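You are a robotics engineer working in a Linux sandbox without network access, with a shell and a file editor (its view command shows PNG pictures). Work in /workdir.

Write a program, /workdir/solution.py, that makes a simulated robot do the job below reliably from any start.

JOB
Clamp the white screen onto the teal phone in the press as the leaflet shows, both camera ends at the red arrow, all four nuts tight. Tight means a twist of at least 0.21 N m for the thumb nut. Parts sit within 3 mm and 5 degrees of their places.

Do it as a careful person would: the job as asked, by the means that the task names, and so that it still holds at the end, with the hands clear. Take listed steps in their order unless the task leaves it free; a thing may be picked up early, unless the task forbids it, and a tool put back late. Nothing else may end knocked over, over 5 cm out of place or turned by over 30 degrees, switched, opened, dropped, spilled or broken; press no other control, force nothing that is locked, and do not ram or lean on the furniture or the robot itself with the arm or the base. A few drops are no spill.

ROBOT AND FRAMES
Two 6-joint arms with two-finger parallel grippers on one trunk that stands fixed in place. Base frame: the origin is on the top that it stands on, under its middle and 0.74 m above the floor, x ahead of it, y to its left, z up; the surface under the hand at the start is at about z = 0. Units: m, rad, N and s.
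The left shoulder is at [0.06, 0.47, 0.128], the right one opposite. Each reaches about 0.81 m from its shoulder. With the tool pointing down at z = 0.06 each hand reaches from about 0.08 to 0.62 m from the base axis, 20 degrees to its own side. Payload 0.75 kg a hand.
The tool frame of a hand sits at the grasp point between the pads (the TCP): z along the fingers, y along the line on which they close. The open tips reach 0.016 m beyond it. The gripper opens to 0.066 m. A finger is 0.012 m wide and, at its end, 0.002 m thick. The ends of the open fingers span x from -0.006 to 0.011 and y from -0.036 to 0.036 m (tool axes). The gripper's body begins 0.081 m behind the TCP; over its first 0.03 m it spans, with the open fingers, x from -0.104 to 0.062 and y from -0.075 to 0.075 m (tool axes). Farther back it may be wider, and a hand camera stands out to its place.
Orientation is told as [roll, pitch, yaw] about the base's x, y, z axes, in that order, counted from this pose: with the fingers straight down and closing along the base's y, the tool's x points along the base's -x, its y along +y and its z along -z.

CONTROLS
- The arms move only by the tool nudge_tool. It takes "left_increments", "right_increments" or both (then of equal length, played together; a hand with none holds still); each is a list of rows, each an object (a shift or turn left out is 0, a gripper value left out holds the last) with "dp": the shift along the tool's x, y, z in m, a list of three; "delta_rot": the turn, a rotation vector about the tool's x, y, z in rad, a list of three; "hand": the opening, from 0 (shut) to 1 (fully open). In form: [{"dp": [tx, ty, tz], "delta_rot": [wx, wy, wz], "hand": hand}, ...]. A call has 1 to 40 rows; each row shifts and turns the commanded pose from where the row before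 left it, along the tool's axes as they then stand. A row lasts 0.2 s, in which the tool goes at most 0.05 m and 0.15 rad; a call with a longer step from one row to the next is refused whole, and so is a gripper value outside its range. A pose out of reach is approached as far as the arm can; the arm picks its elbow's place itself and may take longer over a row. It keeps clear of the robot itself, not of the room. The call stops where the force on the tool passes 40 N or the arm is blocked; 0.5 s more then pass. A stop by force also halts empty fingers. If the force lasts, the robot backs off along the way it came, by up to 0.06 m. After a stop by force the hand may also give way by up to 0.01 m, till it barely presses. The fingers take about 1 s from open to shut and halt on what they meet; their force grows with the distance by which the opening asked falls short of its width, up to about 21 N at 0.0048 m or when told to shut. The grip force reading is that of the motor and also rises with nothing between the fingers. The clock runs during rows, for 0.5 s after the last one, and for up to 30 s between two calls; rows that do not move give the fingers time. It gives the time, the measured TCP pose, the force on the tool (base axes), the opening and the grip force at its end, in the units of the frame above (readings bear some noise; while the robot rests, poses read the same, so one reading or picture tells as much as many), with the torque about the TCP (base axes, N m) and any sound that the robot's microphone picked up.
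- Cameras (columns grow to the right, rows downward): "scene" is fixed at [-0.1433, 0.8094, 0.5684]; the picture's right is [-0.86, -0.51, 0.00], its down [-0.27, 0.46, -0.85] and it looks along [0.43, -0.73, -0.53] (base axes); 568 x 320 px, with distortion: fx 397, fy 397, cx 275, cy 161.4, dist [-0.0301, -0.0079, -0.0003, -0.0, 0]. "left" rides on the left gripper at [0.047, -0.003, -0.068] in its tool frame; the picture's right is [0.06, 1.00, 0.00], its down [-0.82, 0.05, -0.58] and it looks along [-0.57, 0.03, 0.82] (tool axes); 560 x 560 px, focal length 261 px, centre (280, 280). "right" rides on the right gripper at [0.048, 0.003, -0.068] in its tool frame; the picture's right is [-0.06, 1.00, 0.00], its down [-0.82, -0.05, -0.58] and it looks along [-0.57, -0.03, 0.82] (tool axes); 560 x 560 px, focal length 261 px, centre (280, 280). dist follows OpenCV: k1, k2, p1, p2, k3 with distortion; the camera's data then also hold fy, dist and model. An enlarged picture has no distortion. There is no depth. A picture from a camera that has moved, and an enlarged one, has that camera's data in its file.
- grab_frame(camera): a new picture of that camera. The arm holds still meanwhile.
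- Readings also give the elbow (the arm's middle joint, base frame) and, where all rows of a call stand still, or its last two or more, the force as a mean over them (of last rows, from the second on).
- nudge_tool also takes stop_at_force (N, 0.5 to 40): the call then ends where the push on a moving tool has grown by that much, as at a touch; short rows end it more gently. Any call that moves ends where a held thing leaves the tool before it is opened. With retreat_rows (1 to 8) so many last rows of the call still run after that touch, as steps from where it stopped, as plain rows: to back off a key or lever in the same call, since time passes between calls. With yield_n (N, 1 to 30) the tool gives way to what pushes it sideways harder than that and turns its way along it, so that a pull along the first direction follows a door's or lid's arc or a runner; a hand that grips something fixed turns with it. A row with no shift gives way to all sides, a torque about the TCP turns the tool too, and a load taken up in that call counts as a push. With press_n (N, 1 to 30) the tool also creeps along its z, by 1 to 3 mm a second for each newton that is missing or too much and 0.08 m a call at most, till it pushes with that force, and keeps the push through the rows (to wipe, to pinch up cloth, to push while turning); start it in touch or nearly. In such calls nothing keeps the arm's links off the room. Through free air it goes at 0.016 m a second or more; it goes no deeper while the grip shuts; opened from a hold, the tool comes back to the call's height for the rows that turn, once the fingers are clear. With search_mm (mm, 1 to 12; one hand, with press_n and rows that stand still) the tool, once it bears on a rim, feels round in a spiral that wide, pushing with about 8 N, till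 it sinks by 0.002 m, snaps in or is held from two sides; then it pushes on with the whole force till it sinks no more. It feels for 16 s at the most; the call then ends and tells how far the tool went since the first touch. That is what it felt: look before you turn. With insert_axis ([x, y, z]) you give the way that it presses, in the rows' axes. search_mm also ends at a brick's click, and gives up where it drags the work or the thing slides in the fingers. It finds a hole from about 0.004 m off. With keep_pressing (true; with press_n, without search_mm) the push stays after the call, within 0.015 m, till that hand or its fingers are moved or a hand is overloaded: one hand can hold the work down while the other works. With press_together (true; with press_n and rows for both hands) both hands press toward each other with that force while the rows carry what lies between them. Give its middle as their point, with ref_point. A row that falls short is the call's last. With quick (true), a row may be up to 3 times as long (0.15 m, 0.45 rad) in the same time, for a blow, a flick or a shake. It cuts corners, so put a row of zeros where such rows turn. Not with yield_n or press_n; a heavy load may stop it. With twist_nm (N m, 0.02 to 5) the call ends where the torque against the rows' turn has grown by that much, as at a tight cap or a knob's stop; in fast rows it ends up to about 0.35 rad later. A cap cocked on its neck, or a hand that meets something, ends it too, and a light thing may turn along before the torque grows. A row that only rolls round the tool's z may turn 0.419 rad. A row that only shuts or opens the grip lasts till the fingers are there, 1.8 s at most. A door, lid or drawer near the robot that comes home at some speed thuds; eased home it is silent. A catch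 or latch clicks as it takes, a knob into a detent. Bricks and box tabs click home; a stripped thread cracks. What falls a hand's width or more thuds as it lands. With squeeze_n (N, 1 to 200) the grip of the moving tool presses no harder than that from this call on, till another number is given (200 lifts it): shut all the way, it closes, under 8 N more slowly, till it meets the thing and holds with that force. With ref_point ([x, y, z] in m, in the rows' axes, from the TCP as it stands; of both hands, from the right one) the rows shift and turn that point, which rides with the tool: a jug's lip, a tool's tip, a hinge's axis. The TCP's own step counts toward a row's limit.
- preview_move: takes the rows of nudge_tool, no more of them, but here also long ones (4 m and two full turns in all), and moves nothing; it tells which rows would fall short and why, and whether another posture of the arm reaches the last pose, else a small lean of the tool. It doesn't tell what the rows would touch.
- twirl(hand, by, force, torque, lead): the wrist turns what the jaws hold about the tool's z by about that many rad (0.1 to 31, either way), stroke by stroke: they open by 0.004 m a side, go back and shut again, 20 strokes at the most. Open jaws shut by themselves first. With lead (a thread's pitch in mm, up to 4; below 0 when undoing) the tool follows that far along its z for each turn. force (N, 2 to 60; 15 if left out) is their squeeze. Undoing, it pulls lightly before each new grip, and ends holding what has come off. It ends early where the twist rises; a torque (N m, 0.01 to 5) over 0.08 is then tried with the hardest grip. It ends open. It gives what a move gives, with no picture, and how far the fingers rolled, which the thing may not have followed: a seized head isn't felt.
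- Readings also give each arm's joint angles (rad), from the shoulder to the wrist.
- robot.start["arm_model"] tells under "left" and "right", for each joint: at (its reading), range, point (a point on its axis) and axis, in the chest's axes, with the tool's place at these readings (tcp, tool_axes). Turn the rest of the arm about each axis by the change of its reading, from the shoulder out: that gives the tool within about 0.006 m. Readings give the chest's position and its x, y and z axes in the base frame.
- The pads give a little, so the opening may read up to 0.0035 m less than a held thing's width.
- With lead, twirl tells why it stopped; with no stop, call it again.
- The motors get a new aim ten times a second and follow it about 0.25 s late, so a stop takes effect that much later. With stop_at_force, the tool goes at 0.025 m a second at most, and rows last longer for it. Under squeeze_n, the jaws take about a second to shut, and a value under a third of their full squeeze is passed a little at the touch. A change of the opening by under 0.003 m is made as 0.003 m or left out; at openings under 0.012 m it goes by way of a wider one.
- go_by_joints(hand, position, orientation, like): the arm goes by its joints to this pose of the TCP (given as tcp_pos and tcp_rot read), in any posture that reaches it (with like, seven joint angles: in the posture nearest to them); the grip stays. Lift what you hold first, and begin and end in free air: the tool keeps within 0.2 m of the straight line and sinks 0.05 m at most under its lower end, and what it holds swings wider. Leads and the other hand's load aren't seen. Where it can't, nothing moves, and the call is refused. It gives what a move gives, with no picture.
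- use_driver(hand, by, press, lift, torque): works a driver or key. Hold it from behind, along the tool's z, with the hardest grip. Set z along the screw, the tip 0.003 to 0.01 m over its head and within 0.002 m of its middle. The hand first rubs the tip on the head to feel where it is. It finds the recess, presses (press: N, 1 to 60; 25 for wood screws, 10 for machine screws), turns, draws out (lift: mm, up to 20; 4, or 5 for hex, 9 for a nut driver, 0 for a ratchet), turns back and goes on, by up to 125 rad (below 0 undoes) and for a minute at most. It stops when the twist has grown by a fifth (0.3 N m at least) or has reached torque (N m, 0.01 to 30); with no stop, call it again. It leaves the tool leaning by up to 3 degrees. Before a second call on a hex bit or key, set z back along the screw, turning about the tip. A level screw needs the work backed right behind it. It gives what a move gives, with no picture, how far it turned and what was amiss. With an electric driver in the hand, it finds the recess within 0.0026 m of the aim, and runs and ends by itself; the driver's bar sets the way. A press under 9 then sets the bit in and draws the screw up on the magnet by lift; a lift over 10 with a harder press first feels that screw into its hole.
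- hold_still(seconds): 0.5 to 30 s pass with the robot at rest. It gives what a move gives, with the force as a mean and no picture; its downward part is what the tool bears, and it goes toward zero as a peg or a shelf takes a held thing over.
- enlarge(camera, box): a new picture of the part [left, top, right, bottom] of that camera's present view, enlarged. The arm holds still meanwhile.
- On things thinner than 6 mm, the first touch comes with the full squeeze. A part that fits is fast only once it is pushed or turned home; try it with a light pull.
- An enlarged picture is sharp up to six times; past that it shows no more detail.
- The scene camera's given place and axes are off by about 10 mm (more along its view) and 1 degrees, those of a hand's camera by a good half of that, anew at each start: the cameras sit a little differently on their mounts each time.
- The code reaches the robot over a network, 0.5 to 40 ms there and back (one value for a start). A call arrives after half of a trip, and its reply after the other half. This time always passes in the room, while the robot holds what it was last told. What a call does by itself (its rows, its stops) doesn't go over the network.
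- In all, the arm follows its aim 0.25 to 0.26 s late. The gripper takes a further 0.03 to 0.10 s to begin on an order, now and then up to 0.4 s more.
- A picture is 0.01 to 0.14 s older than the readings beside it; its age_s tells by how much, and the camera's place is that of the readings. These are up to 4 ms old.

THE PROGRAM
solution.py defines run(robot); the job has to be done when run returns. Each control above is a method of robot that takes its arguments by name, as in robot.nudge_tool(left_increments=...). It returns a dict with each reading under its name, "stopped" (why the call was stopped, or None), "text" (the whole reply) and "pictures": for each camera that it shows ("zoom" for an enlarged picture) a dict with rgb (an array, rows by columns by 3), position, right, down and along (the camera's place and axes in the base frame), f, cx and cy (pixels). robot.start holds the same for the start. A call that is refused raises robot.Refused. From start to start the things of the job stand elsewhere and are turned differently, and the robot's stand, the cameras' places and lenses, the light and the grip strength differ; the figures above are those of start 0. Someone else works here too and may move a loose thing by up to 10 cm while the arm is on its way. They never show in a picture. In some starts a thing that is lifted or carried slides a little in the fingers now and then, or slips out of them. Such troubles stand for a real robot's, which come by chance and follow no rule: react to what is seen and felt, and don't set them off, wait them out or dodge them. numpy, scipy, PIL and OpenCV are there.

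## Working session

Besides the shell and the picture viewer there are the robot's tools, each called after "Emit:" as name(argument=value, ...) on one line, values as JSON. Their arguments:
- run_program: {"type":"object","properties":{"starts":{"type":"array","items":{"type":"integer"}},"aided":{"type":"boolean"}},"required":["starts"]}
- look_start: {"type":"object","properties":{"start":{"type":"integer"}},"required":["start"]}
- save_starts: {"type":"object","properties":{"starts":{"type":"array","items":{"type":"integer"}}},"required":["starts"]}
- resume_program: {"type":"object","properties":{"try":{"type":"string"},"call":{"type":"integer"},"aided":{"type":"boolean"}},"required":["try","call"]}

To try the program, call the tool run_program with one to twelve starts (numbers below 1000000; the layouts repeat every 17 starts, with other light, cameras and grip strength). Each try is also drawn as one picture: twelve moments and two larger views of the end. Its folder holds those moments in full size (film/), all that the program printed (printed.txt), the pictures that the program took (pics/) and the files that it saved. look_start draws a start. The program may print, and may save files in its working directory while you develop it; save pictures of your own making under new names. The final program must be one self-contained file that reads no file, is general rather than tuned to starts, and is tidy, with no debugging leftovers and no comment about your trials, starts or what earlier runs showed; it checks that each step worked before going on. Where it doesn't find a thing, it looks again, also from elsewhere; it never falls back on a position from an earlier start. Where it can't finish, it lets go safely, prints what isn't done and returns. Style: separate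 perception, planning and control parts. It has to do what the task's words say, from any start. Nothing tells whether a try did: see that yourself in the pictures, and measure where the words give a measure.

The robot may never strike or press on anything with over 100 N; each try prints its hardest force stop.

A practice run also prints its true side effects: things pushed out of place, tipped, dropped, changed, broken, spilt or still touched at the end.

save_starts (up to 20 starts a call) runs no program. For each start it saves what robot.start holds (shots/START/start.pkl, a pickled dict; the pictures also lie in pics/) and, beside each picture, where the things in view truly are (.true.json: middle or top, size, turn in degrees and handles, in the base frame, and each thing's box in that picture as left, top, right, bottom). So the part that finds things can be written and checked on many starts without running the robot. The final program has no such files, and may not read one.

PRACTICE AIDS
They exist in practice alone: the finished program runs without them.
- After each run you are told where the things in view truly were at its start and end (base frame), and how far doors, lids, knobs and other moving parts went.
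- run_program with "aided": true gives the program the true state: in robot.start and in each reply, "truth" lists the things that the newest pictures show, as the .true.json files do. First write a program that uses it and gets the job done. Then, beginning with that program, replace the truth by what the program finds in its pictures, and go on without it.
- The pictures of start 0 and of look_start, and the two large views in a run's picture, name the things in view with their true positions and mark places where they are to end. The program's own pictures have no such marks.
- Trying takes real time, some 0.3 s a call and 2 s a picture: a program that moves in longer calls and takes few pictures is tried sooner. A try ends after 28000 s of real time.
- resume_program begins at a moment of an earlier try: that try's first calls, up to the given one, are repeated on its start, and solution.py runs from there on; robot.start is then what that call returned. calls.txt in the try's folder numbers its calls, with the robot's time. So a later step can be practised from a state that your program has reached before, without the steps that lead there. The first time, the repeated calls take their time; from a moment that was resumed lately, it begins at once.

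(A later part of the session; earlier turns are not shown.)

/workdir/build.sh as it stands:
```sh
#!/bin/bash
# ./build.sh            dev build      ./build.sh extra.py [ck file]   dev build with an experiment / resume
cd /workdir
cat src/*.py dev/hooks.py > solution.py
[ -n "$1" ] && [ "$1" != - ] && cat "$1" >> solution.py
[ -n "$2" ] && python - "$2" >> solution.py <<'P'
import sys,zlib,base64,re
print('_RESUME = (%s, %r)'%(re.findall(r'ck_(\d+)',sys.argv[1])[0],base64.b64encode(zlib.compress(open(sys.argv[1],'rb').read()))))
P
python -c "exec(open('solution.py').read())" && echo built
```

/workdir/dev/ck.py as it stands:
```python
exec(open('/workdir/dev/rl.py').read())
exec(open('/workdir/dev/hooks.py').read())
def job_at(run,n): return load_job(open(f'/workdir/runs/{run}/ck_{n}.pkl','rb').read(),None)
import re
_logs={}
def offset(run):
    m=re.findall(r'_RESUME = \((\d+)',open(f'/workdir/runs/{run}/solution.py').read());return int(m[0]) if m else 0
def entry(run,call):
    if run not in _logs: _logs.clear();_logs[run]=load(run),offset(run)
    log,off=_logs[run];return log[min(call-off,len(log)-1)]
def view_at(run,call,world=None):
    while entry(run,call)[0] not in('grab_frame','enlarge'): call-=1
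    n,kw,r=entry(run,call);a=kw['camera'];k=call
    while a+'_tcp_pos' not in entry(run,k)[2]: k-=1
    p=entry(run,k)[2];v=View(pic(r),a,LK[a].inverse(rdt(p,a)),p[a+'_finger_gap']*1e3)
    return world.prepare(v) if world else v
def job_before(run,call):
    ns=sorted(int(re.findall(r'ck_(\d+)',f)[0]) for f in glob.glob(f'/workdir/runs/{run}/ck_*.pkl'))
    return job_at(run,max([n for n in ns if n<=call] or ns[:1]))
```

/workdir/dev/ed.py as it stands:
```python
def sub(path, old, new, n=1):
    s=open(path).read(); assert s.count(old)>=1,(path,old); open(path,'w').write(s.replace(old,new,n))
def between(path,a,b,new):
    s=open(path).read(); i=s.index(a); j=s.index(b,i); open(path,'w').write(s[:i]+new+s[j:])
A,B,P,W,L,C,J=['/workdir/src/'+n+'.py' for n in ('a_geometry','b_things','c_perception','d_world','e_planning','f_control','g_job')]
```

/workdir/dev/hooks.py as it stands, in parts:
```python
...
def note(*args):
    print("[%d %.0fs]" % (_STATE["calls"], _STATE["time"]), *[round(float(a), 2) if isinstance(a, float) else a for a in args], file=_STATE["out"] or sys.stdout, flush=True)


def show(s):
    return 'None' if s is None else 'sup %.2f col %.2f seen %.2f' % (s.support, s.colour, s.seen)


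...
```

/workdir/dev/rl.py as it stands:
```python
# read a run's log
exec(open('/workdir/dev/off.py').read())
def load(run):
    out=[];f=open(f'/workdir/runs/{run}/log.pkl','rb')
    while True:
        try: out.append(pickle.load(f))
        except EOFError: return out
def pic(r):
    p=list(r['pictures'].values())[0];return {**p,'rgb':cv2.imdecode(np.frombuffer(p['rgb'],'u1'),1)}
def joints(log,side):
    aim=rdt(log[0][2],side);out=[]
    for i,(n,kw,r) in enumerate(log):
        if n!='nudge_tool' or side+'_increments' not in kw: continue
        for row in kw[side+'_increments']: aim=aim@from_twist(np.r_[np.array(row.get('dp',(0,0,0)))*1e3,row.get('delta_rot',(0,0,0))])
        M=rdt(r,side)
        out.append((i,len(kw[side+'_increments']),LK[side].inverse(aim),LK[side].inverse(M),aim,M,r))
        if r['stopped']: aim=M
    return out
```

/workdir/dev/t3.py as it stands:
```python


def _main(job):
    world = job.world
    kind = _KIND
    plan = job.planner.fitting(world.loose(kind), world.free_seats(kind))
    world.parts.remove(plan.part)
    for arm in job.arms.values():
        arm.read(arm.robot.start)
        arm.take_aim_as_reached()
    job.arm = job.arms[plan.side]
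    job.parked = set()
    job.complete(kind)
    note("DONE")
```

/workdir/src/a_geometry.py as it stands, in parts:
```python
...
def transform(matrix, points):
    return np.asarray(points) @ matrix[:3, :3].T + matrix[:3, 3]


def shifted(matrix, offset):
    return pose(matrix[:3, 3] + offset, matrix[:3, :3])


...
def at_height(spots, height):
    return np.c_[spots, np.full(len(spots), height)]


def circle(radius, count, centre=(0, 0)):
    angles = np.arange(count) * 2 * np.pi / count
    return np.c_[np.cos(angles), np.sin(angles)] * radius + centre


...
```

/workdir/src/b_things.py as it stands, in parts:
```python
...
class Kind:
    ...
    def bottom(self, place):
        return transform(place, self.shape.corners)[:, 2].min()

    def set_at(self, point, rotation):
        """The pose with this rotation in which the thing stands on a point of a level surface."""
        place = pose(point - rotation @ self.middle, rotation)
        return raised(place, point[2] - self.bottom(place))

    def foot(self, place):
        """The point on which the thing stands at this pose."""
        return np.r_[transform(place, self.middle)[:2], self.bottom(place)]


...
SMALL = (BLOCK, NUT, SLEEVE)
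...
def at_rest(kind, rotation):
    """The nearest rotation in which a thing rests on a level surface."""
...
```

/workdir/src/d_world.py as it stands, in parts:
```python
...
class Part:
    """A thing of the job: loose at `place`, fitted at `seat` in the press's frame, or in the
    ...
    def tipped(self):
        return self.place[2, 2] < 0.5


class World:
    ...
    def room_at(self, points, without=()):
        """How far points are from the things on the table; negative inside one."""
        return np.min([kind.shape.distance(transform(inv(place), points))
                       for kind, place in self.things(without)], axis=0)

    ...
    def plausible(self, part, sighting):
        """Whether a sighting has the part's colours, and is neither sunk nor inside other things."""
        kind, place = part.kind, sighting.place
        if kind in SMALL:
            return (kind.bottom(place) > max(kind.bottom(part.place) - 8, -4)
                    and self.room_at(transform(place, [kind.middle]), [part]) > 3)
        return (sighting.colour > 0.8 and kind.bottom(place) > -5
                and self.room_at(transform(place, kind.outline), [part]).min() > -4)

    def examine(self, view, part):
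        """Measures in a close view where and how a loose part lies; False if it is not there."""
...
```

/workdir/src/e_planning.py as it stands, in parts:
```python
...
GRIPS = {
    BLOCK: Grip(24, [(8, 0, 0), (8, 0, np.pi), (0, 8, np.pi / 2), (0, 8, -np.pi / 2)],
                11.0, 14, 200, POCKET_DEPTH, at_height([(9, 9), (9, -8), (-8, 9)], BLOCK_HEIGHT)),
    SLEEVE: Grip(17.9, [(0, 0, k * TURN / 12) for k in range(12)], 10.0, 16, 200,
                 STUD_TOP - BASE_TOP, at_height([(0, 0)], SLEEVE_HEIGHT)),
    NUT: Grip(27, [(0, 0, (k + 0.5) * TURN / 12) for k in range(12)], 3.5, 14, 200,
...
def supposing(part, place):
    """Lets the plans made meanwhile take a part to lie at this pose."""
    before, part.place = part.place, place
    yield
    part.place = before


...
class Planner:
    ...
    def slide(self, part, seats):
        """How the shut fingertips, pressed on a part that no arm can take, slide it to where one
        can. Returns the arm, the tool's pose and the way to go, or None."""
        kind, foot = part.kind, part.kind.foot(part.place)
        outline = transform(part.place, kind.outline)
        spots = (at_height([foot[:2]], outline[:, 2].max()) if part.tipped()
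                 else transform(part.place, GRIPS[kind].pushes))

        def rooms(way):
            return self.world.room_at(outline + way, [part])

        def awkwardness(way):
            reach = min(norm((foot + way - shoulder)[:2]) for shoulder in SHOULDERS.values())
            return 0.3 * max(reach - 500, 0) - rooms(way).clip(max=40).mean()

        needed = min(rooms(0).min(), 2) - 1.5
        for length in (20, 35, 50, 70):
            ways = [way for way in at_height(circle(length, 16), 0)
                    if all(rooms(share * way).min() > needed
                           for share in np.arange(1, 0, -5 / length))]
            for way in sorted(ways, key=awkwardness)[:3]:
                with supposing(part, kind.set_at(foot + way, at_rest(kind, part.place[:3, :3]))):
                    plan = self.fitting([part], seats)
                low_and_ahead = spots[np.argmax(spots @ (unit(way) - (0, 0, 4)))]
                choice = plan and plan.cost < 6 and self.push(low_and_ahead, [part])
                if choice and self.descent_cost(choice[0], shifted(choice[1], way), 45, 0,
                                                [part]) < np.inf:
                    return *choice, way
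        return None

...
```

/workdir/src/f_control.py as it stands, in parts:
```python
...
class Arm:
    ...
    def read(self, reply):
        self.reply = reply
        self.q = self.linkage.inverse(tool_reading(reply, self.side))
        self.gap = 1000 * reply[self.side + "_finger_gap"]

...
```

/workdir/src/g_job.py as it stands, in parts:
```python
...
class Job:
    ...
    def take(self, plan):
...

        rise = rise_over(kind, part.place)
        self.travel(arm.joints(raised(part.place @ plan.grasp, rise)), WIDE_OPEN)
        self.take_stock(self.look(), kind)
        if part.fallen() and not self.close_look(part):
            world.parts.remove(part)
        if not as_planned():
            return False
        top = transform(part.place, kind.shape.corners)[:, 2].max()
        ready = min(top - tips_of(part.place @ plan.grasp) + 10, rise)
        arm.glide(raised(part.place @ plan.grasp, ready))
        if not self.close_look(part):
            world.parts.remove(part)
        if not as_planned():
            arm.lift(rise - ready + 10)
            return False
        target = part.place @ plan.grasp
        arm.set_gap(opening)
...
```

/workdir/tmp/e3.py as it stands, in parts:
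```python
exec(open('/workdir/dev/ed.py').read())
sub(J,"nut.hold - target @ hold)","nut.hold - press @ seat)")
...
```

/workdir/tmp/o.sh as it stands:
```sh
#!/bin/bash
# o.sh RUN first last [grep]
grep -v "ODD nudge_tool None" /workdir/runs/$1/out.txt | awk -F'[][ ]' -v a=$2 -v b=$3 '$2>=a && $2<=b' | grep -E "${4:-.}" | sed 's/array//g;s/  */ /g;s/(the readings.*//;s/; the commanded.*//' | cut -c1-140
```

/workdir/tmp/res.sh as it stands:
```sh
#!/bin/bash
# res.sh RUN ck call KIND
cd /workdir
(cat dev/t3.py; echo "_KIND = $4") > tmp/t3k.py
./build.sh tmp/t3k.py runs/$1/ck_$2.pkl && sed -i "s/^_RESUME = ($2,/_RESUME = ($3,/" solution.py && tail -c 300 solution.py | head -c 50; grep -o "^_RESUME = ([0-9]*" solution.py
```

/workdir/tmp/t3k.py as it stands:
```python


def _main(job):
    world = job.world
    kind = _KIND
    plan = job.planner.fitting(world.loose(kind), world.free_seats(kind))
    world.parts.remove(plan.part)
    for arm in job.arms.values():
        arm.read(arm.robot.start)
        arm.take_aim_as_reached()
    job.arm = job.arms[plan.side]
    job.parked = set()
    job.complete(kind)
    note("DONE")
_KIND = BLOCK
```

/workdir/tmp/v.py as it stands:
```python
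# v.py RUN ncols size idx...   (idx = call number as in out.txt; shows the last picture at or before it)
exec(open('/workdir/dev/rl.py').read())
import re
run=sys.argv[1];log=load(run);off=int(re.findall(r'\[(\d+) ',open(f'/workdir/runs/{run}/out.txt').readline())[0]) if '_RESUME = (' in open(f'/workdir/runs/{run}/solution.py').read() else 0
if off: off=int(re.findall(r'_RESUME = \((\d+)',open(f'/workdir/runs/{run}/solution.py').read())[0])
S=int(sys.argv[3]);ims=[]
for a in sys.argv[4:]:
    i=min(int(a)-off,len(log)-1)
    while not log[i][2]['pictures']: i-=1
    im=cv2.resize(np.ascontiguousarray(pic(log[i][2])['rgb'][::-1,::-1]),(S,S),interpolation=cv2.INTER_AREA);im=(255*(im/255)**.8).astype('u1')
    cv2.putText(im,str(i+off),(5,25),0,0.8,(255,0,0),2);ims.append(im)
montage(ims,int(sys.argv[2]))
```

View /workdir/tmp/a.png

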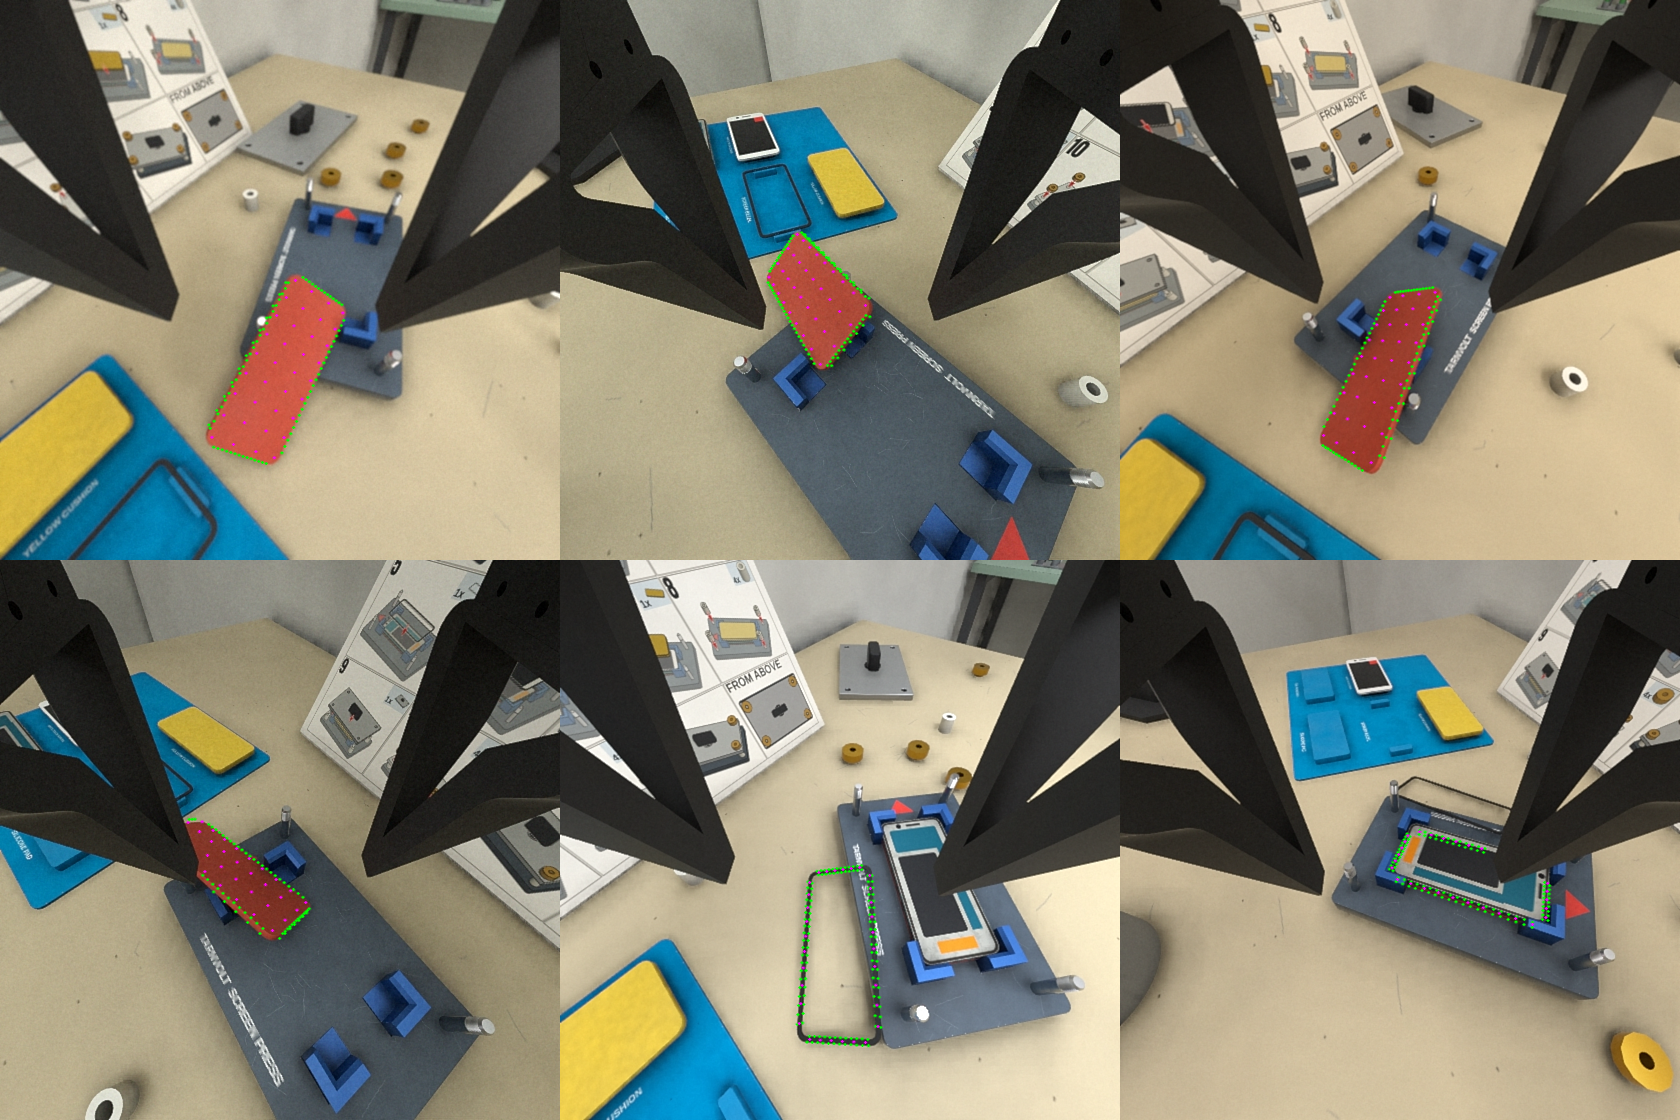

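```bash
cd /workdir; python - <<'E'
exec(open('dev/ed.py').read())
sub(L,'''        for length in (20, 35, 50, 70):
            ways = [way for way in at_height(circle(length, 16), 0)
                    if all(rooms(share * way).min() > needed
                           for share in np.arange(1, 0, -5 / length))]
            for way in sorted(ways, key=awkwardness)[:3]:
                with supposing(part, kind.set_at(foot + way, at_rest(kind, part.place[:3, :3]))):
''','''        for length in (20, 35, 50, 70, 100):
            ways = [way for way in at_height(circle(length, 24), 0)
                    if rooms(resting, way).min() > -2
                    and all(rooms(part.place, share * way).min() > needed
                            for share in np.arange(1, 0, -5 / length))]
            for way in sorted(ways, key=awkwardness)[:3]:
                with supposing(part, shifted(resting, way)):
''')
sub(L,'''        outline = transform(part.place, kind.outline)
        spots = (at_height([foot[:2]], outline[:, 2].max()) if part.tipped()
                 else transform(part.place, GRIPS[kind].pushes))

        def rooms(way):
            return self.world.room_at(outline + way, [part])
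''','''        resting = kind.set_at(foot, at_rest(kind, part.place[:3, :3]))
        spots = (at_height([foot[:2]], kind.top(part.place)) if part.tipped()
                 else transform(part.place, GRIPS[kind].pushes))

        def rooms(place, way=0):
            return self.world.room_at(transform(place, kind.outline) + way, [part])
''')
sub(L,'rooms(way).clip','rooms(resting, way).clip')
sub(L,'min(rooms(0).min(), 2)','min(rooms(part.place).min(), 2)')
sub(B,'''    def set_at(self''','''    def top(self, place):
        return transform(place, self.shape.corners)[:, 2].max()

    def set_at(self''')
sub(J,'''        top = transform(part.place, kind.shape.corners)[:, 2].max()
        ready = min(top - tips_of''','''        ready = min(kind.top(part.place) - tips_of''')
sub(W,'''        return (sighting.colour > 0.8 and kind''','''        note("plausible", show(sighting), kind.bottom(place), self.room_at(transform(place, kind.outline), [part]).min())
        return (sighting.colour > 0.8 and kind''')
E
python tmp/f4.py 2>&1 | grep -v "DOUBT\|FOUND"
```

```text
042_start35 335 [([0.288, 0.063, 0.035], -87.0, 42)]
[0 0s] plausible sup 0.47 col 0.90 seen 0.54 0.08 -4.23
[0 0s] plausible sup 0.71 col 1.00 seen 0.93 -15.34 -4.16
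[0 0s] plausible sup 0.84 col 1.00 seen 1.00 -1.17 2.82
   [297.35  66.08   0.  ] True [284.64  62.96  35.41] tilt 43 yaw 93 0.8s
   plan None 1.9s
   slide None 2.0s
042_start35 366 [([0.288, 0.063, 0.035], -87.0, 42)]
   [297.35  88.1    0.  ] False [297.35  88.1    2.  ] tilt 0 yaw 101 0.7s
[0 0s] plausible sup 0.81 col 1.00 seen 1.00 0.8 1.65
[0 0s] plausible sup 0.82 col 1.00 seen 1.00 0.93 1.78
   [293.68  73.42  14.  ] True [285.19  62.1   36.73] tilt 42 yaw 93 0.9s
   plan None 1.9s
   slide None 2.0s
042_start40 227 [([0.351, 0.044, 0.038], -76.0, 40)]
   [356.09  77.09   0.  ] False [356.09  77.09   2.  ] tilt 0 yaw 106 0.8s
[0 0s] plausible sup 0.98 col 1.00 seen 0.99 15.62 -0.72
[0 0s] plausible sup 0.98 col 1.00 seen 0.99 15.56 -0.75
   [352.42  77.09  14.  ] True [349.05  45.09  37.04] tilt 40 yaw 105 0.8s
   plan None 1.1s
   slide ('left', array([354.69,  87.67,  42.13]), array([-30.31,  17.5 ,   0.  ])) 13.5s
042_start40 258 [([0.351, 0.044, 0.038], -76.0, 40)]
   [337.73  88.1    0.  ] False [337.73  88.1    2.  ] tilt 0 yaw 106 0.6s
[0 0s] plausible sup 0.89 col 0.96 seen 0.68 23.26 1.82
[0 0s] plausible sup 0.76 col 1.00 seen 0.61 6.53 -8.24
   [337.73  77.09  14.  ] True [347.74  44.5   44.26] tilt 41 yaw 105 0.6s
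   plan None 1.0s
   slide ('left', array([352.77,  87.23,  49.74]), array([-19.32,   5.18,   0.  ])) 7.6s
042_start37 354 [([0.338, 0.029, 0.013], -55.0, 18)]
[0 0s] plausible sup 0.97 col 1.00 seen 0.99 -2.26 -0.71
[0 0s] plausible sup 0.88 col 0.81 seen 1.00 -0.1 3.59
[0 0s] plausible sup 0.88 col 0.73 seen 0.65 -5.77 -5.85
   [313.9   61.31   0.  ] True [334.79  25.01  11.17] tilt 18 yaw 124 1.0s
   plan None 1.2s
   slide ('left', array([302.89,  73.08,  24.63]), array([ 9.06, 33.81,  0.  ])) 6.4s
042_start37 398 [([0.338, 0.029, 0.013], -55.0, 18)]
   [ 338.78 -214.1     0.  ] False [ 338.78 -214.1     1.  ] tilt 0 yaw 77 0.9s
   [253.21 -96.86  14.  ] False [253.21 -96.86  15.  ] tilt 0 yaw 57 1.0s
[0 0s] plausible sup 0.96 col 0.68 seen 0.74 27.98 -3.56
[0 0s] plausible sup 0.96 col 0.68 seen 0.74 27.57 -3.62
[0 0s] plausible sup 0.92 col 0.68 seen 0.74 27.66 -3.57
[0 0s] plausible sup 0.85 col 0.70 seen 0.59 20.0 -3.16
[0 0s] plausible sup 0.73 col 0.88 seen 0.57 22.08 -3.24
[0 0s] plausible sup 0.95 col 0.68 seen 0.74 27.85 -3.58
   [294.71 -58.99  28.  ] True [293.78 -58.8   28.41] tilt 5 yaw 132 0.9s
   plan None 2.0s
   slide ('right', array([275.47, -75.17,  47.5 ]), array([-49.5, -49.5,   0. ])) 3.0s
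042_start37 463 [([0.338, 0.029, 0.013], -55.0, 18)]
   [337.26  33.76   0.  ] False [337.26  33.76   1.  ] tilt 0 yaw 67 1.0s
   [256.42 -90.2   14.  ] False [256.42 -90.2   15.  ] tilt 0 yaw 72 1.0s
[0 0s] plausible sup 0.96 col 0.69 seen 0.75 28.39 -3.36
[0 0s] plausible sup 0.96 col 0.69 seen 0.75 28.1 -3.34
[0 0s] plausible sup 0.83 col 0.65 seen 0.59 17.34 -3.23
[0 0s] plausible sup 0.94 col 0.69 seen 0.75 27.59 -3.5
   [294.71 -58.99  28.  ] False [294.71 -58.99  29.  ] tilt 0 yaw 134 0.9s
[0 0s] plausible sup 0.96 col 0.69 seen 0.75 28.16 -3.29
[0 0s] plausible sup 0.95 col 0.69 seen 0.75 28.17 -3.29
[0 0s] plausible sup 0.94 col 0.69 seen 0.76 27.77 -3.57
[0 0s] plausible sup 0.81 col 0.79 seen 0.53 11.6 -4.55
[0 0s] plausible sup 0.84 col 0.80 seen 0.50 18.05 -4.0
[0 0s] plausible sup 0.95 col 0.69 seen 0.75 28.07 -3.36
   [305.85 -81.27  42.  ] False [305.85 -81.27  43.  ] tilt 0 yaw 134 1.1s
   [265.   -92.41  56.  ] False [265.   -92.41  57.  ] tilt 0 yaw 134 1.2s
```

```bash
cd /workdir; python - <<'E'
exec(open('dev/ed.py').read())
sub(W,'''        note("plausible", show(sighting), kind.bottom(place), self.room_at(transform(place, kind.outline), [part]).min())
''','')
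sub(W,'[part]).min() > -4)','[part]).min() > -2.5)')
sub(L,'needed = min(rooms(part.place).min(), 2) - 1.5','needed = min(rooms(part.place).min(), 0.5) - 1.5')
E
python tmp/f4.py 2>&1 | grep -v "DOUBT\|FOUND" | grep -v False; for r in 35 37 38 40 42; do echo $r; grep -n INJECTED runs/042_start$r/out.txt | cut -c1-60; ls runs/042_start$r/ck_* | sed 's/.*ck_//;s/.pkl//' | sort -n | tr '\n' ' '; echo; done
```

```text
042_start35 335 [([0.288, 0.063, 0.035], -87.0, 42)]
   [297.35  66.08   0.  ] True [284.64  62.96  35.41] tilt 43 yaw 93 0.8s
   plan None 1.8s
   slide ('left', array([269.46,  97.44,  29.04]), array([-35.  ,  60.62,   0.  ])) 9.5s
042_start35 366 [([0.288, 0.063, 0.035], -87.0, 42)]
   [293.68  73.42  14.  ] True [285.19  62.1   36.73] tilt 42 yaw 93 0.9s
   plan None 1.8s
   slide ('left', array([269.63,  96.76,  30.94]), array([-35.  ,  60.62,   0.  ])) 9.3s
042_start40 227 [([0.351, 0.044, 0.038], -76.0, 40)]
   [352.42  77.09  14.  ] True [349.05  45.09  37.04] tilt 40 yaw 105 0.9s
   plan None 1.1s
   slide ('left', array([354.69,  87.67,  42.13]), array([-30.31,  17.5 ,   0.  ])) 13.3s
042_start40 258 [([0.351, 0.044, 0.038], -76.0, 40)]
   [337.73  77.09  14.  ] True [347.74  44.5   44.26] tilt 41 yaw 105 0.6s
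   plan None 0.9s
   slide ('left', array([352.77,  87.23,  49.74]), array([-19.32,   5.18,   0.  ])) 7.4s
042_start37 354 [([0.338, 0.029, 0.013], -55.0, 18)]
   [313.9   61.31   0.  ] True [334.79  25.01  11.17] tilt 18 yaw 124 1.1s
   plan None 1.3s
   slide ('left', array([302.89,  73.08,  24.63]), array([ 9.06, 33.81,  0.  ])) 6.6s
042_start37 398 [([0.338, 0.029, 0.013], -55.0, 18)]
   [265.   -92.41  56.  ] True [260.81 -97.54  85.44] tilt 63 yaw 139 1.1s
   plan (np.float64(2.448402896264958), 'right') 0.2s
042_start37 463 [([0.338, 0.029, 0.013], -55.0, 18)]
35
76:[192 315s] INJECTED corner block 0.89 [239.92  -6.89  72.
149:[328 627s] INJECTED silicone pad 0.58 [281.42  64.42  88
69 98 100 127 129 158 160 234 257 281 310 312 
37
64:[174 277s] INJECTED corner block 0.12 [ 421.93 -266.27   
152:[347 552s] INJECTED bezel 0.67 [334.24  25.23  71.41] in
69 98 100 127 129 156 158 210 232 265 267 298 300 329 331 
38
55:[183 294s] INJECTED corner block 1.0 [348.    28.54  67.0
159:[392 662s] INJECTED bezel 1.0 [379.21 -27.43  66.05] in 
251:[554 856s] INJECTED sleeve 0.62 [362.49 -66.19  72.66] i
332:[712 1054s] INJECTED thumb nut 0.52 [ 342.49 -264.99   8
60 121 123 165 167 216 238 267 269 300 302 330 343 373 375 410 438 440 467 469 498 500 535 537 601 603 623 654 656 682 685 4603 4623 4757 4779 4900 
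40
34:[126 228s] INJECTED corner block 1.0 [337.55 -86.33  70.2
88:[220 360s] INJECTED silicone pad 0.61 [333.66  42.07  85.
66 107 109 139 169 171 201 203 
42
49:[149 248s] INJECTED corner block 0.36 [331.05 -62.67  70.
182:[403 631s] INJECTED cushion 0.36 [425.55 215.28  71.62] 
263:[564 831s] INJECTED sleeve 0.59 [335.88  47.54  77.63] i
433:[913 1308s] INJECTED thumb nut 0.28 [415.41  15.8   71.5
63 91 93 127 129 182 204 236 238 265 267 296 298 326 328 355 357 384 386 443 445 476 478 513 515 545 547 608 610 641 644 770 891 944 1092 
```

```bash
cd /workdir; python - <<'E'
exec(open('dev/ed.py').read())
between(W,'    def plausible(','    def examine(','''    def plausible(self, part, sighting):
        """Whether a sighting has the part lie on the table or on something, and not inside it."""
        kind, place = part.kind, sighting.place
        if kind in SMALL:
            return (kind.bottom(place) > max(kind.bottom(part.place) - 8, -4)
                    and self.room_at(transform(place, [kind.middle]), [part]) > 3)
        room = self.room_at(transform(place, kind.outline), [part]).min()
        return (sighting.colour > 0.8 and room > -2.5 and -5 < kind.bottom(place) < 42
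                and not Part(kind, place).tipped())

''')
E
python tmp/f4.py 2>&1 | grep -v "DOUBT\|FOUND" | grep -v False | tail -4; tmp/res.sh 042_start37 331 347 BEZEL
```

```text
   plan None 1.2s
   slide ('left', array([302.89,  73.08,  24.63]), array([ 9.06, 33.81,  0.  ])) 6.5s
042_start37 398 [([0.338, 0.029, 0.013], -55.0, 18)]
042_start37 463 [([0.338, 0.029, 0.013], -55.0, 18)]
built
C/lCVdghnZShEOAxYeRxYMWqzwzkPI8BqpN5aozQWRtACV2EPO_RESUME = (347
```

Emit:
resume_program(try="042_start37", call=347, aided=true)

```text
start 37: the program ran to its end; ended at 671 s after 94 calls; force stops 0; side effects: none; picture: runs/045_start37/film.png
truly, at the start (base frame, m): press base middle [0.302, -0.053, 0.028], turned 134.0 degrees; silicone pad middle [0.252, 0.213, 0.013], turned -100.0 degrees; teal phone body middle [0.277, 0.361, 0.014], turned -100.0 degrees; screen bezel middle [0.339, 0.199, 0.012], turned -100.0 degrees; white touch screen middle [0.364, 0.347, 0.012], turned -100.0 degrees; yellow cushion middle [0.426, 0.184, 0.014], turned -100.0 degrees; corner block middle [0.1, -0.259, 0.012], turned -119.0 degrees; spacer sleeve middle [0.385, -0.303, 0.011], turned -112.0 degrees; corner block middle [0.426, -0.312, 0.012], turned 1.0 degrees; spacer sleeve middle [0.3, -0.282, 0.011], turned 57.0 degrees; corner block middle [0.41, -0.368, 0.012], turned -121.0 degrees; spacer sleeve middle [0.482, 0.057, 0.011], turned -82.0 degrees; corner block middle [0.249, -0.325, 0.012], turned -172.0 degrees; spacer sleeve middle [0.042, -0.219, 0.011], turned -114.0 degrees; pressure plate middle [0.566, -0.399, 0.02], turned 125.0 degrees; thumb nut middle [0.33, -0.206, 0.008], turned 7.0 degrees
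truly, at the end (base frame, m): press base middle [0.302, -0.053, 0.028], turned 134.0 degrees; teal phone body middle [0.302, -0.053, 0.025], turned 134.0 degrees; screen bezel middle [0.302, -0.053, 0.029], turned -46.0 degrees; white touch screen middle [0.364, 0.347, 0.012], turned -100.0 degrees; yellow cushion middle [0.426, 0.184, 0.014], turned -100.0 degrees; corner block middle [0.361, -0.077, 0.024], turned -46.0 degrees; spacer sleeve middle [0.385, -0.303, 0.011], turned -112.0 degrees; spacer sleeve middle [0.293, -0.283, 0.011], turned 57.0 degrees; corner block middle [0.243, -0.028, 0.024], turned 134.0 degrees; spacer sleeve middle [0.482, 0.057, 0.011], turned -82.0 degrees; corner block middle [0.325, -0.112, 0.024], turned -135.0 degrees; spacer sleeve middle [0.042, -0.219, 0.011], turned -114.0 degrees; pressure plate middle [0.566, -0.399, 0.02], turned 125.0 degrees; thumb nut middle [0.33, -0.205, 0.008], turned 8.0 degrees; thumb nut middle [0.458, -0.17, 0.008], turned 105.0 degrees; thumb nut middle [0.393, -0.225, 0.008], turned 71.0 degrees
Trying again: no arm can bring a bezel to its seat.
Trying again: no arm can bring a bezel to its seat.
```

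```bash
cd /workdir; tmp/o.sh 045_start37 0 999 | cut -c1-150; tmp/res.sh 042_start42 891 913 NUT
```

```text
[351 556s] search bezel [332.69 24.73]
[351 556s] suspect bezel [313.9 61.31 0. ]
[353 559s] DOUBT bezel None
[353 559s] FOUND sup 0.94 col 1.00 seen 1.00 (([334.77, 24.84, -2.04]), ([-0.06, 0.31, 0.95]))
[353 559s] SLIDE ('left', ([302.94, 72.95, 24.96]), ([ 9.06, 33.81, 0. ]))
[360 577s] slide [0. 0. 0.] [-0.17 -0.21 3.87]
[361 578s] slide [1.51 5.63 0. ] [-1.24 1.42 3.85]
[362 579s] slide [ 3.02 11.27 0. ] [-1.71 -0.5 3.59]
[363 580s] slide [ 4.53 16.9 0. ] [-0.71 1.08 4.12]
[364 581s] slide [ 6.04 22.54 0. ] [-0.24 0.57 4.18]
[365 582s] slide [ 7.55 28.17 0. ] [0.42 0.98 3.89]
[366 583s] slide [ 9.06 33.81 0. ] [-0.34 0.5 3.42]
[370 588s] check press [ 0.13 -0.09 0. 0. 0. -0.17] [(([302., -53., 28.]), 134.0, 0, [0.0, 0.056])]
[370 588s] TROUBLE no arm can bring a bezel to its seat
[376 595s] search bezel [344.14 57.91]
[376 595s] NEW bezel [346.31 36.83 11. ]
[378 597s] DOUBT bezel sup 0.74 col 0.59 seen 1.00
[378 597s] FOUND sup 0.86 col 1.00 seen 1.00 (([345.96, 36.81, -1.25]), ([ 0. , -0.01, 1. ]))
[378 597s] NEW sleeve [ 535.9 -278.21 0. ]
[380 599s] DOUBT sleeve None
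[380 599s] FOUND None None
[380 599s] SLIDE ('left', ([302.35, 74.6 , 17.36]), ([ 5.18, 19.32, 0. ]))
[387 614s] slide [0. 0. 0.] [-0.16 0.24 -0.57]
[388 615s] slide [1.29 4.83 0. ] [-0.1 2.67 -0.71]
[389 616s] slide [2.59 9.66 0. ] [ 0.71 4.63 -0.57]
[390 617s] slide [ 3.88 14.49 0. ] [ 1.03 3.11 -0.62]
[391 618s] slide [ 5.18 19.32 0. ] [ 0.98 2.89 -0.48]
[395 623s] check press [-0.08 0.42 0. 0. 0. 0.04] [(([302., -53., 28.]), 134.0, 0, [0.0, 0.056])]
[395 623s] TROUBLE no arm can bring a bezel to its seat
[401 628s] check press [0.19 0.19 0. 0. 0. 0.03] [(([302., -53., 28.]), 134.0, 0, [0.0, 0.056])]
[404 631s] search bezel [351.11 52.7 ]
[404 631s] NEW bezel [350.11 52.44 11. ]
[406 634s] DOUBT bezel None
[406 634s] FOUND sup 0.91 col 1.00 seen 1.00 (([350.21, 52.4 , -1.78]), ([0., 0., 1.]))
[406 634s] PLAN bezel left cost 1.19 tilt 18 seat [298.35 -56.46]
[409 638s] NEW sleeve [518.31 41.57 0. ]
[411 640s] DOUBT sleeve None
[411 640s] FOUND None None
[413 644s] change [-0.66 -0.03 0.44] [-0. 0. 0.06]
[416 646s] change [-0.86 0.1 1.12] [-0. -0. 0.12]
[420 651s] take bezel at [350.79 51.75 -0.52] err [ 1.27 -2.74 6.56 -1.08 -0.48 0.54]
[424 656s] hold [ 0.07 0.17 -0.32 0.47 0.44 -1.01] gap 57.2 
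[425 658s] arrived [-0.94 -0.24 -1.09 0.06 -0.32 0.57] bend 0.93
[427 659s] hold [ 0.32 0. -0.07 0. 0.07 0.02] gap 57.2 
[429 660s] press [-0.01 -0.22 0.03 -0. -0.01 0.07]
[432 662s] press [-0.11 -0.2 0.21 -0.01 -0. -0.02]
[434 663s] hold [ 0.61 0.11 -0.15 0.47 0.01 -0.2 ] gap 57.2 
[434 663s] ready [ 0.18 2.66 15.74 -0.11 0.55 -0.21] [ 8.22 0.27 17.16]
[435 665s] above [ 0.73 -0.21 11.85 -0.03 0.07 0.21]
[436 666s] down [ 0. 0.65 -0.2 0.25 0.15 0.2 ]
[439 670s] checkpoint
[441 671s] RESULT bezel sup 0.98 col 0.92 seen 0.73 [-0.23 -0.09 -0.38 -0.08 -0.07 0.11]
[441 671s] checkpoint
[441 671s] DONE
[441 671s] end; real 112 s, cpu 30 s
built
KUdYDMw3AjFZxbuRcHAOr42qNNSlMTCQF9sUNqG31iBxcFt/fk_RESUME = (913
```

Emit:
resume_program(try="042_start42", call=913, aided=true)

```text
start 42: the program ran to its end; ended at 1735 s after 300 calls; force stops 0; side effects: none; picture: runs/046_start42/film.png
truly, at the start (base frame, m): press base middle [0.339, 0.08, 0.028], turned -96.0 degrees; silicone pad middle [0.278, 0.292, 0.013], turned -83.0 degrees; teal phone body middle [0.26, 0.441, 0.014], turned -83.0 degrees; screen bezel middle [0.365, 0.303, 0.012], turned -83.0 degrees; white touch screen middle [0.347, 0.452, 0.012], turned -83.0 degrees; yellow cushion middle [0.452, 0.313, 0.014], turned -83.0 degrees; corner block middle [0.337, -0.116, 0.012], turned 29.0 degrees; spacer sleeve middle [0.502, -0.029, 0.011], turned 82.0 degrees; corner block middle [0.208, -0.283, 0.012], turned -66.0 degrees; spacer sleeve middle [0.461, -0.02, 0.011], turned 125.0 degrees; corner block middle [0.159, 0.128, 0.012], turned -164.0 degrees; spacer sleeve middle [0.122, 0.076, 0.011], turned 74.0 degrees; corner block middle [0.191, 0.012, 0.012],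 turned -45.0 degrees; spacer sleeve middle [0.456, -0.346, 0.011], turned 85.0 degrees; pressure plate middle [0.461, -0.181, 0.02], turned -87.0 degrees; thumb nut middle [0.235, -0.072, 0.008], turned 6.0 degrees
truly, at the end (base frame, m): press base middle [0.336, 0.08, 0.028], turned -97.0 degrees; pressure plate middle [0.336, 0.08, 0.059], turned -97.0 degrees; thumb nut middle [0.372, -0.011, 0.057], turned 1.0 degrees; thumb nut middle [0.392, 0.16, 0.057], turned 99.0 degrees; thumb nut middle [0.28, 0.0, 0.057], turned 150.0 degrees; thumb nut middle [0.301, 0.171, 0.057], turned 25.0 degrees; press leaflet middle [0.639, 0.083, 0.133], turned -90.0 degrees; phone parts rest middle [0.352, 0.377, 0.006], turned -83.0 degrees
Trying again: no arm can bring a thumb nut to its seat.
```

```bash
cd /workdir; tmp/o.sh 046_start42 0 9999 "PLAN|SLIDE|slide|TROUBLE|search|FOUND|TWIST|DONE|started|end" | cut -c1-150; ls runs | tail -3
```

```text
[917 1316s] search thumb nut [414.61 17.54]
[919 1317s] PLAN thumb nut right cost 0.03 tilt 0 table [200. 0.]
[940 1353s] PLAN thumb nut left cost 0.02 tilt 0 seat [303.47 172.09]
[955 1384s] arrived [ 0.2 0.85 0.76 -0.37 0.47 -0.33] bend 1.66
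[968 1397s] started [-1.94 0.7 6. ] [(([372., -12., 57.]), 0.0, 0, [0.049, 0.064])]
[1046 1501s] TWIST 0.43
[1051 1507s] SLIDE ('left', ([414.79, 13.58, 33.08]), ([17.32, 10. , 0. ]))
[1058 1523s] slide [0. 0. 0.] [-0.2 0.77 -0.59]
[1059 1524s] slide [4.33 2.5 0. ] [ 2.14 3.17 -0.8 ]
[1060 1525s] slide [8.66 5. 0. ] [ 5.15 5.37 -0.42]
[1061 1526s] slide [12.99 7.5 0. ] [-2.91 -0.73 2.05]
[1062 1527s] slide [17.32 10. 0. ] [-0.48 0.87 2.83]
[1066 1532s] TROUBLE no arm can bring a thumb nut to its seat
[1072 1538s] search thumb nut [432.31 21.3 ]
[1074 1539s] FOUND sup 0.95 col 1.00 seen 1.00 (([424.18, 14.77, -1.06]), ([-0.61, 0.26, 0.75]))
[1074 1539s] PLAN thumb nut left cost 2.50 tilt 24 table [200. 0.]
[1096 1578s] PLAN thumb nut left cost 0.02 tilt 0 seat [394.57 159.06]
[1109 1599s] arrived [-0.55 -0.81 10.08 -1.54 -0.6 0.45] bend 1.35
[1122 1611s] started [-3.39 3.27 5.97] [(([372., -11., 57.]), 1.0, 0, [0.049, 0.064])]
[1208 1729s] TWIST 0.41
[1213 1735s] DONE
[1213 1735s] end; real 727 s, cpu 40 s
044_start23
045_start37
046_start42
```

```bash
cd /workdir; tmp/res.sh 042_start40 203 220 PAD
```

```text
built
F/KHychwnIx4C6wFk9AQy9KJyAg+/F1glak0kqMHTutC2DtgXk_RESUME = (220
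```

Emit:
resume_program(try="042_start40", call=220, aided=true)

```text
start 40: the program ran to its end; ended at 532 s after 103 calls; force stops 0; side effects: none; picture: runs/047_start40/film.png
truly, at the start (base frame, m): press base middle [0.365, -0.03, 0.028], turned -90.0 degrees; silicone pad middle [0.244, 0.199, 0.013], turned -79.0 degrees; teal phone body middle [0.217, 0.347, 0.014], turned -79.0 degrees; screen bezel middle [0.331, 0.216, 0.012], turned -79.0 degrees; white touch screen middle [0.303, 0.363, 0.012], turned -79.0 degrees; yellow cushion middle [0.417, 0.232, 0.014], turned -79.0 degrees; corner block middle [0.369, -0.178, 0.012], turned -174.0 degrees; spacer sleeve middle [0.231, -0.034, 0.011], turned -8.0 degrees; corner block middle [0.397, -0.31, 0.012], turned 63.0 degrees; spacer sleeve middle [0.217, -0.261, 0.011], turned -137.0 degrees; corner block middle [0.269, -0.276, 0.012], turned -28.0 degrees; spacer sleeve middle [0.109, -0.189, 0.011], turned -20.0 degrees; corner block middle [0.415, -0.382, 0.012], turned -171.0 degrees; spacer sleeve middle [0.149, -0.119, 0.011], turned 13.0 degrees; pressure plate middle [0.589, -0.363, 0.02], turned 163.0 degrees; thumb nut middle [0.467, -0.201, 0.008], turned 62.0 degrees
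truly, at the end (base frame, m): press base middle [0.365, -0.03, 0.028], turned -90.0 degrees; silicone pad middle [0.354, 0.054, 0.032], turned -75.0 degrees; teal phone body middle [0.217, 0.347, 0.014], turned -79.0 degrees; screen bezel middle [0.331, 0.216, 0.012], turned -79.0 degrees; white touch screen middle [0.303, 0.363, 0.012], turned -79.0 degrees; yellow cushion middle [0.417, 0.232, 0.014], turned -79.0 degrees; corner block middle [0.34, -0.088, 0.024], turned -180.0 degrees; spacer sleeve middle [0.231, -0.034, 0.011], turned -8.0 degrees; corner block middle [0.339, 0.028, 0.024], turned 90.0 degrees; spacer sleeve middle [0.217, -0.261, 0.011], turned -137.0 degrees; corner block middle [0.395, 0.029, 0.028], turned 0.0 degrees; spacer sleeve middle [0.109, -0.189, 0.011], turned -20.0 degrees; corner block middle [0.391, -0.088, 0.024], turned -90.0 degrees; spacer sleeve middle [0.149, -0.119, 0.011], turned 13.0 degrees; pressure plate middle [0.589, -0.363, 0.02], turned 163.0 degrees; thumb nut middle [0.467, -0.201, 0.008], turned 62.0 degrees
Trying again: no arm can bring a silicone pad to its seat.
Trying again: no arm can bring a silicone pad to its seat.
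Trying again: no arm can bring a silicone pad to its seat.
Trying again: no arm can bring a silicone pad to its seat.
Trying again: no arm can bring a silicone pad to its seat.
Trying again: no arm can bring a silicone pad to its seat.
Trying again: no arm can bring a silicone pad to its seat.
<run_path>.Trouble: no arm can bring a silicone pad to its seat
```

```bash
cd /workdir; tmp/o.sh 047_start40 0 9999 | cut -c1-150 | head -70; python tmp/v.py 047_start40 3 500 226 230 236 246 250 322
```

```text
[224 369s] search silicone pad [333.51 44.69]
[224 369s] suspect silicone pad [341.4 77.09 0. ]
[226 371s] DOUBT silicone pad None
[226 371s] FOUND None None
[226 371s] suspect silicone pad [352.42 77.09 14. ]
[228 373s] DOUBT silicone pad None
[228 373s] FOUND sup 1.00 col 1.00 seen 0.80 (([348.75, 44.55, 19.42]), ([-0.02, 0.66, 0.75]))
[228 373s] SLIDE ('left', ([354.19, 87.15, 46.01]), ([-19.32, 5.18, 0. ]))
[231 384s] DOUBT silicone pad sup 0.94 col 1.00 seen 0.67
[231 384s] FOUND sup 0.94 col 1.00 seen 0.67 (([349.53, 44.57, 15.99]), ([-0.02, 0.64, 0.77]))
[235 394s] slide [-0. 0. 0.] [ 0.79 -0.21 4.7 ]
[236 395s] slide [-4.83 1.29 0. ] [0.63 0.07 5.11]
[237 396s] slide [-9.66 2.59 0. ] [0.27 0.15 6.12]
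[238 396s] slide [-14.49 3.88 0. ] [0.42 0.02 5.34]
[239 398s] slide [-19.32 5.18 0. ] [0.26 0.39 5.76]
[243 403s] check press [ 0.49 -0.66 0. 0. 0. -0.06] [(([365., -30., 28.]), -90.0, 0, [0.0, 0.056])]
[243 403s] TROUBLE no arm can bring a silicone pad to its seat
[249 410s] search silicone pad [328.72 48.99]
[249 410s] suspect silicone pad [356.09 80.76 0. ]
[251 412s] DOUBT silicone pad None
[251 412s] FOUND None None
[251 412s] suspect silicone pad [345.07 77.09 14. ]
[253 414s] DOUBT silicone pad None
[253 414s] FOUND sup 0.85 col 1.00 seen 0.74 (([351.18, 54.58, 0.86]), ([-0.46, 0.09, 0.88]))
[253 414s] SLIDE None
[253 414s] TROUBLE no arm can bring a silicone pad to its seat
[259 428s] check press [-0.26 0.31 0. 0. 0. 0.06] [(([365., -30., 28.]), -90.0, 0, [0.0, 0.056])]
[262 431s] search silicone pad [351.21 53.64]
[262 431s] suspect silicone pad [356.09 77.09 0. ]
[264 433s] DOUBT silicone pad None
[264 433s] FOUND None None
[264 433s] suspect silicone pad [348.75 77.09 14. ]
[266 435s] DOUBT silicone pad None
[266 435s] FOUND sup 0.97 col 1.00 seen 0.80 (([351.51, 54.91, -0.63]), ([-0.46, 0.09, 0.88]))
[266 435s] SLIDE None
[266 435s] TROUBLE no arm can bring a silicone pad to its seat
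[272 445s] search silicone pad [351.54 53.97]
[272 445s] suspect silicone pad [348.75 77.09 0. ]
[274 448s] DOUBT silicone pad None
[274 448s] FOUND sup 1.00 col 1.00 seen 0.97 (([351.43, 54.63, -0.43]), ([-0.46, 0.09, 0.88]))
[274 448s] SLIDE None
[274 448s] TROUBLE no arm can bring a silicone pad to its seat
[280 458s] check press [ 0.09 0.08 0. 0. 0. -0.01] [(([365., -30., 28.]), -90.0, 0, [0.0, 0.056])]
[284 468s] search silicone pad [350.52 -7.89]
[284 468s] suspect silicone pad [378.11 88.1 0. ]
[286 470s] DOUBT silicone pad None
[286 470s] FOUND None None
[286 470s] suspect silicone pad [356.09 77.09 14. ]
[288 472s] DOUBT silicone pad None
[288 472s] FOUND None None
[288 472s] suspect silicone pad [363.43 33.04 28. ]
[290 474s] DOUBT silicone pad None
[290 474s] FOUND sup 0.87 col 1.00 seen 0.73 (([350.85, 51.15, 4.52]), ([-0.45, 0.11, 0.89]))
[290 474s] PLAN silicone pad left cost 6.18 tilt 30 seat [363.21 -28.89]
[296 491s] DOUBT silicone pad sup 1.00 col 1.00 seen 1.00
[296 491s] FOUND sup 1.00 col 1.00 seen 1.00 (([351.32, 54.5 , -1. ]), ([-0.46, 0.1 , 0.88]))
[296 491s] change [ 5.05 -1.69 -2.96] [-0.2 0.56 -0.32]
[296 491s] SLIDE None
[296 491s] TROUBLE no arm can bring a silicone pad to its seat
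[302 502s] search silicone pad [351.33 53.57]
[302 502s] suspect silicone pad [348.75 77.09 0. ]
[304 504s] DOUBT silicone pad None
[304 504s] FOUND sup 1.00 col 1.00 seen 0.97 (([351.38, 54.74, -0.38]), ([-0.46, 0.09, 0.88]))
[304 504s] SLIDE None
[304 504s] TROUBLE no arm can bring a silicone pad to its seat
[310 515s] check press [-0.13 -0.1 0. 0. 0. 0.04] [(([365., -30., 28.]), -90.0, 0, [0.0, 0.056])]
[313 517s] search silicone pad [351.41 53.8 ]
[313 517s] suspect silicone pad [348.75 77.09 0. ]
[315 519s] DOUBT silicone pad None
[315 519s] FOUND sup 1.00 col 1.00 seen 0.97 (([351.23, 54.72, -0.52]), ([-0.46, 0.09, 0.88]))
```

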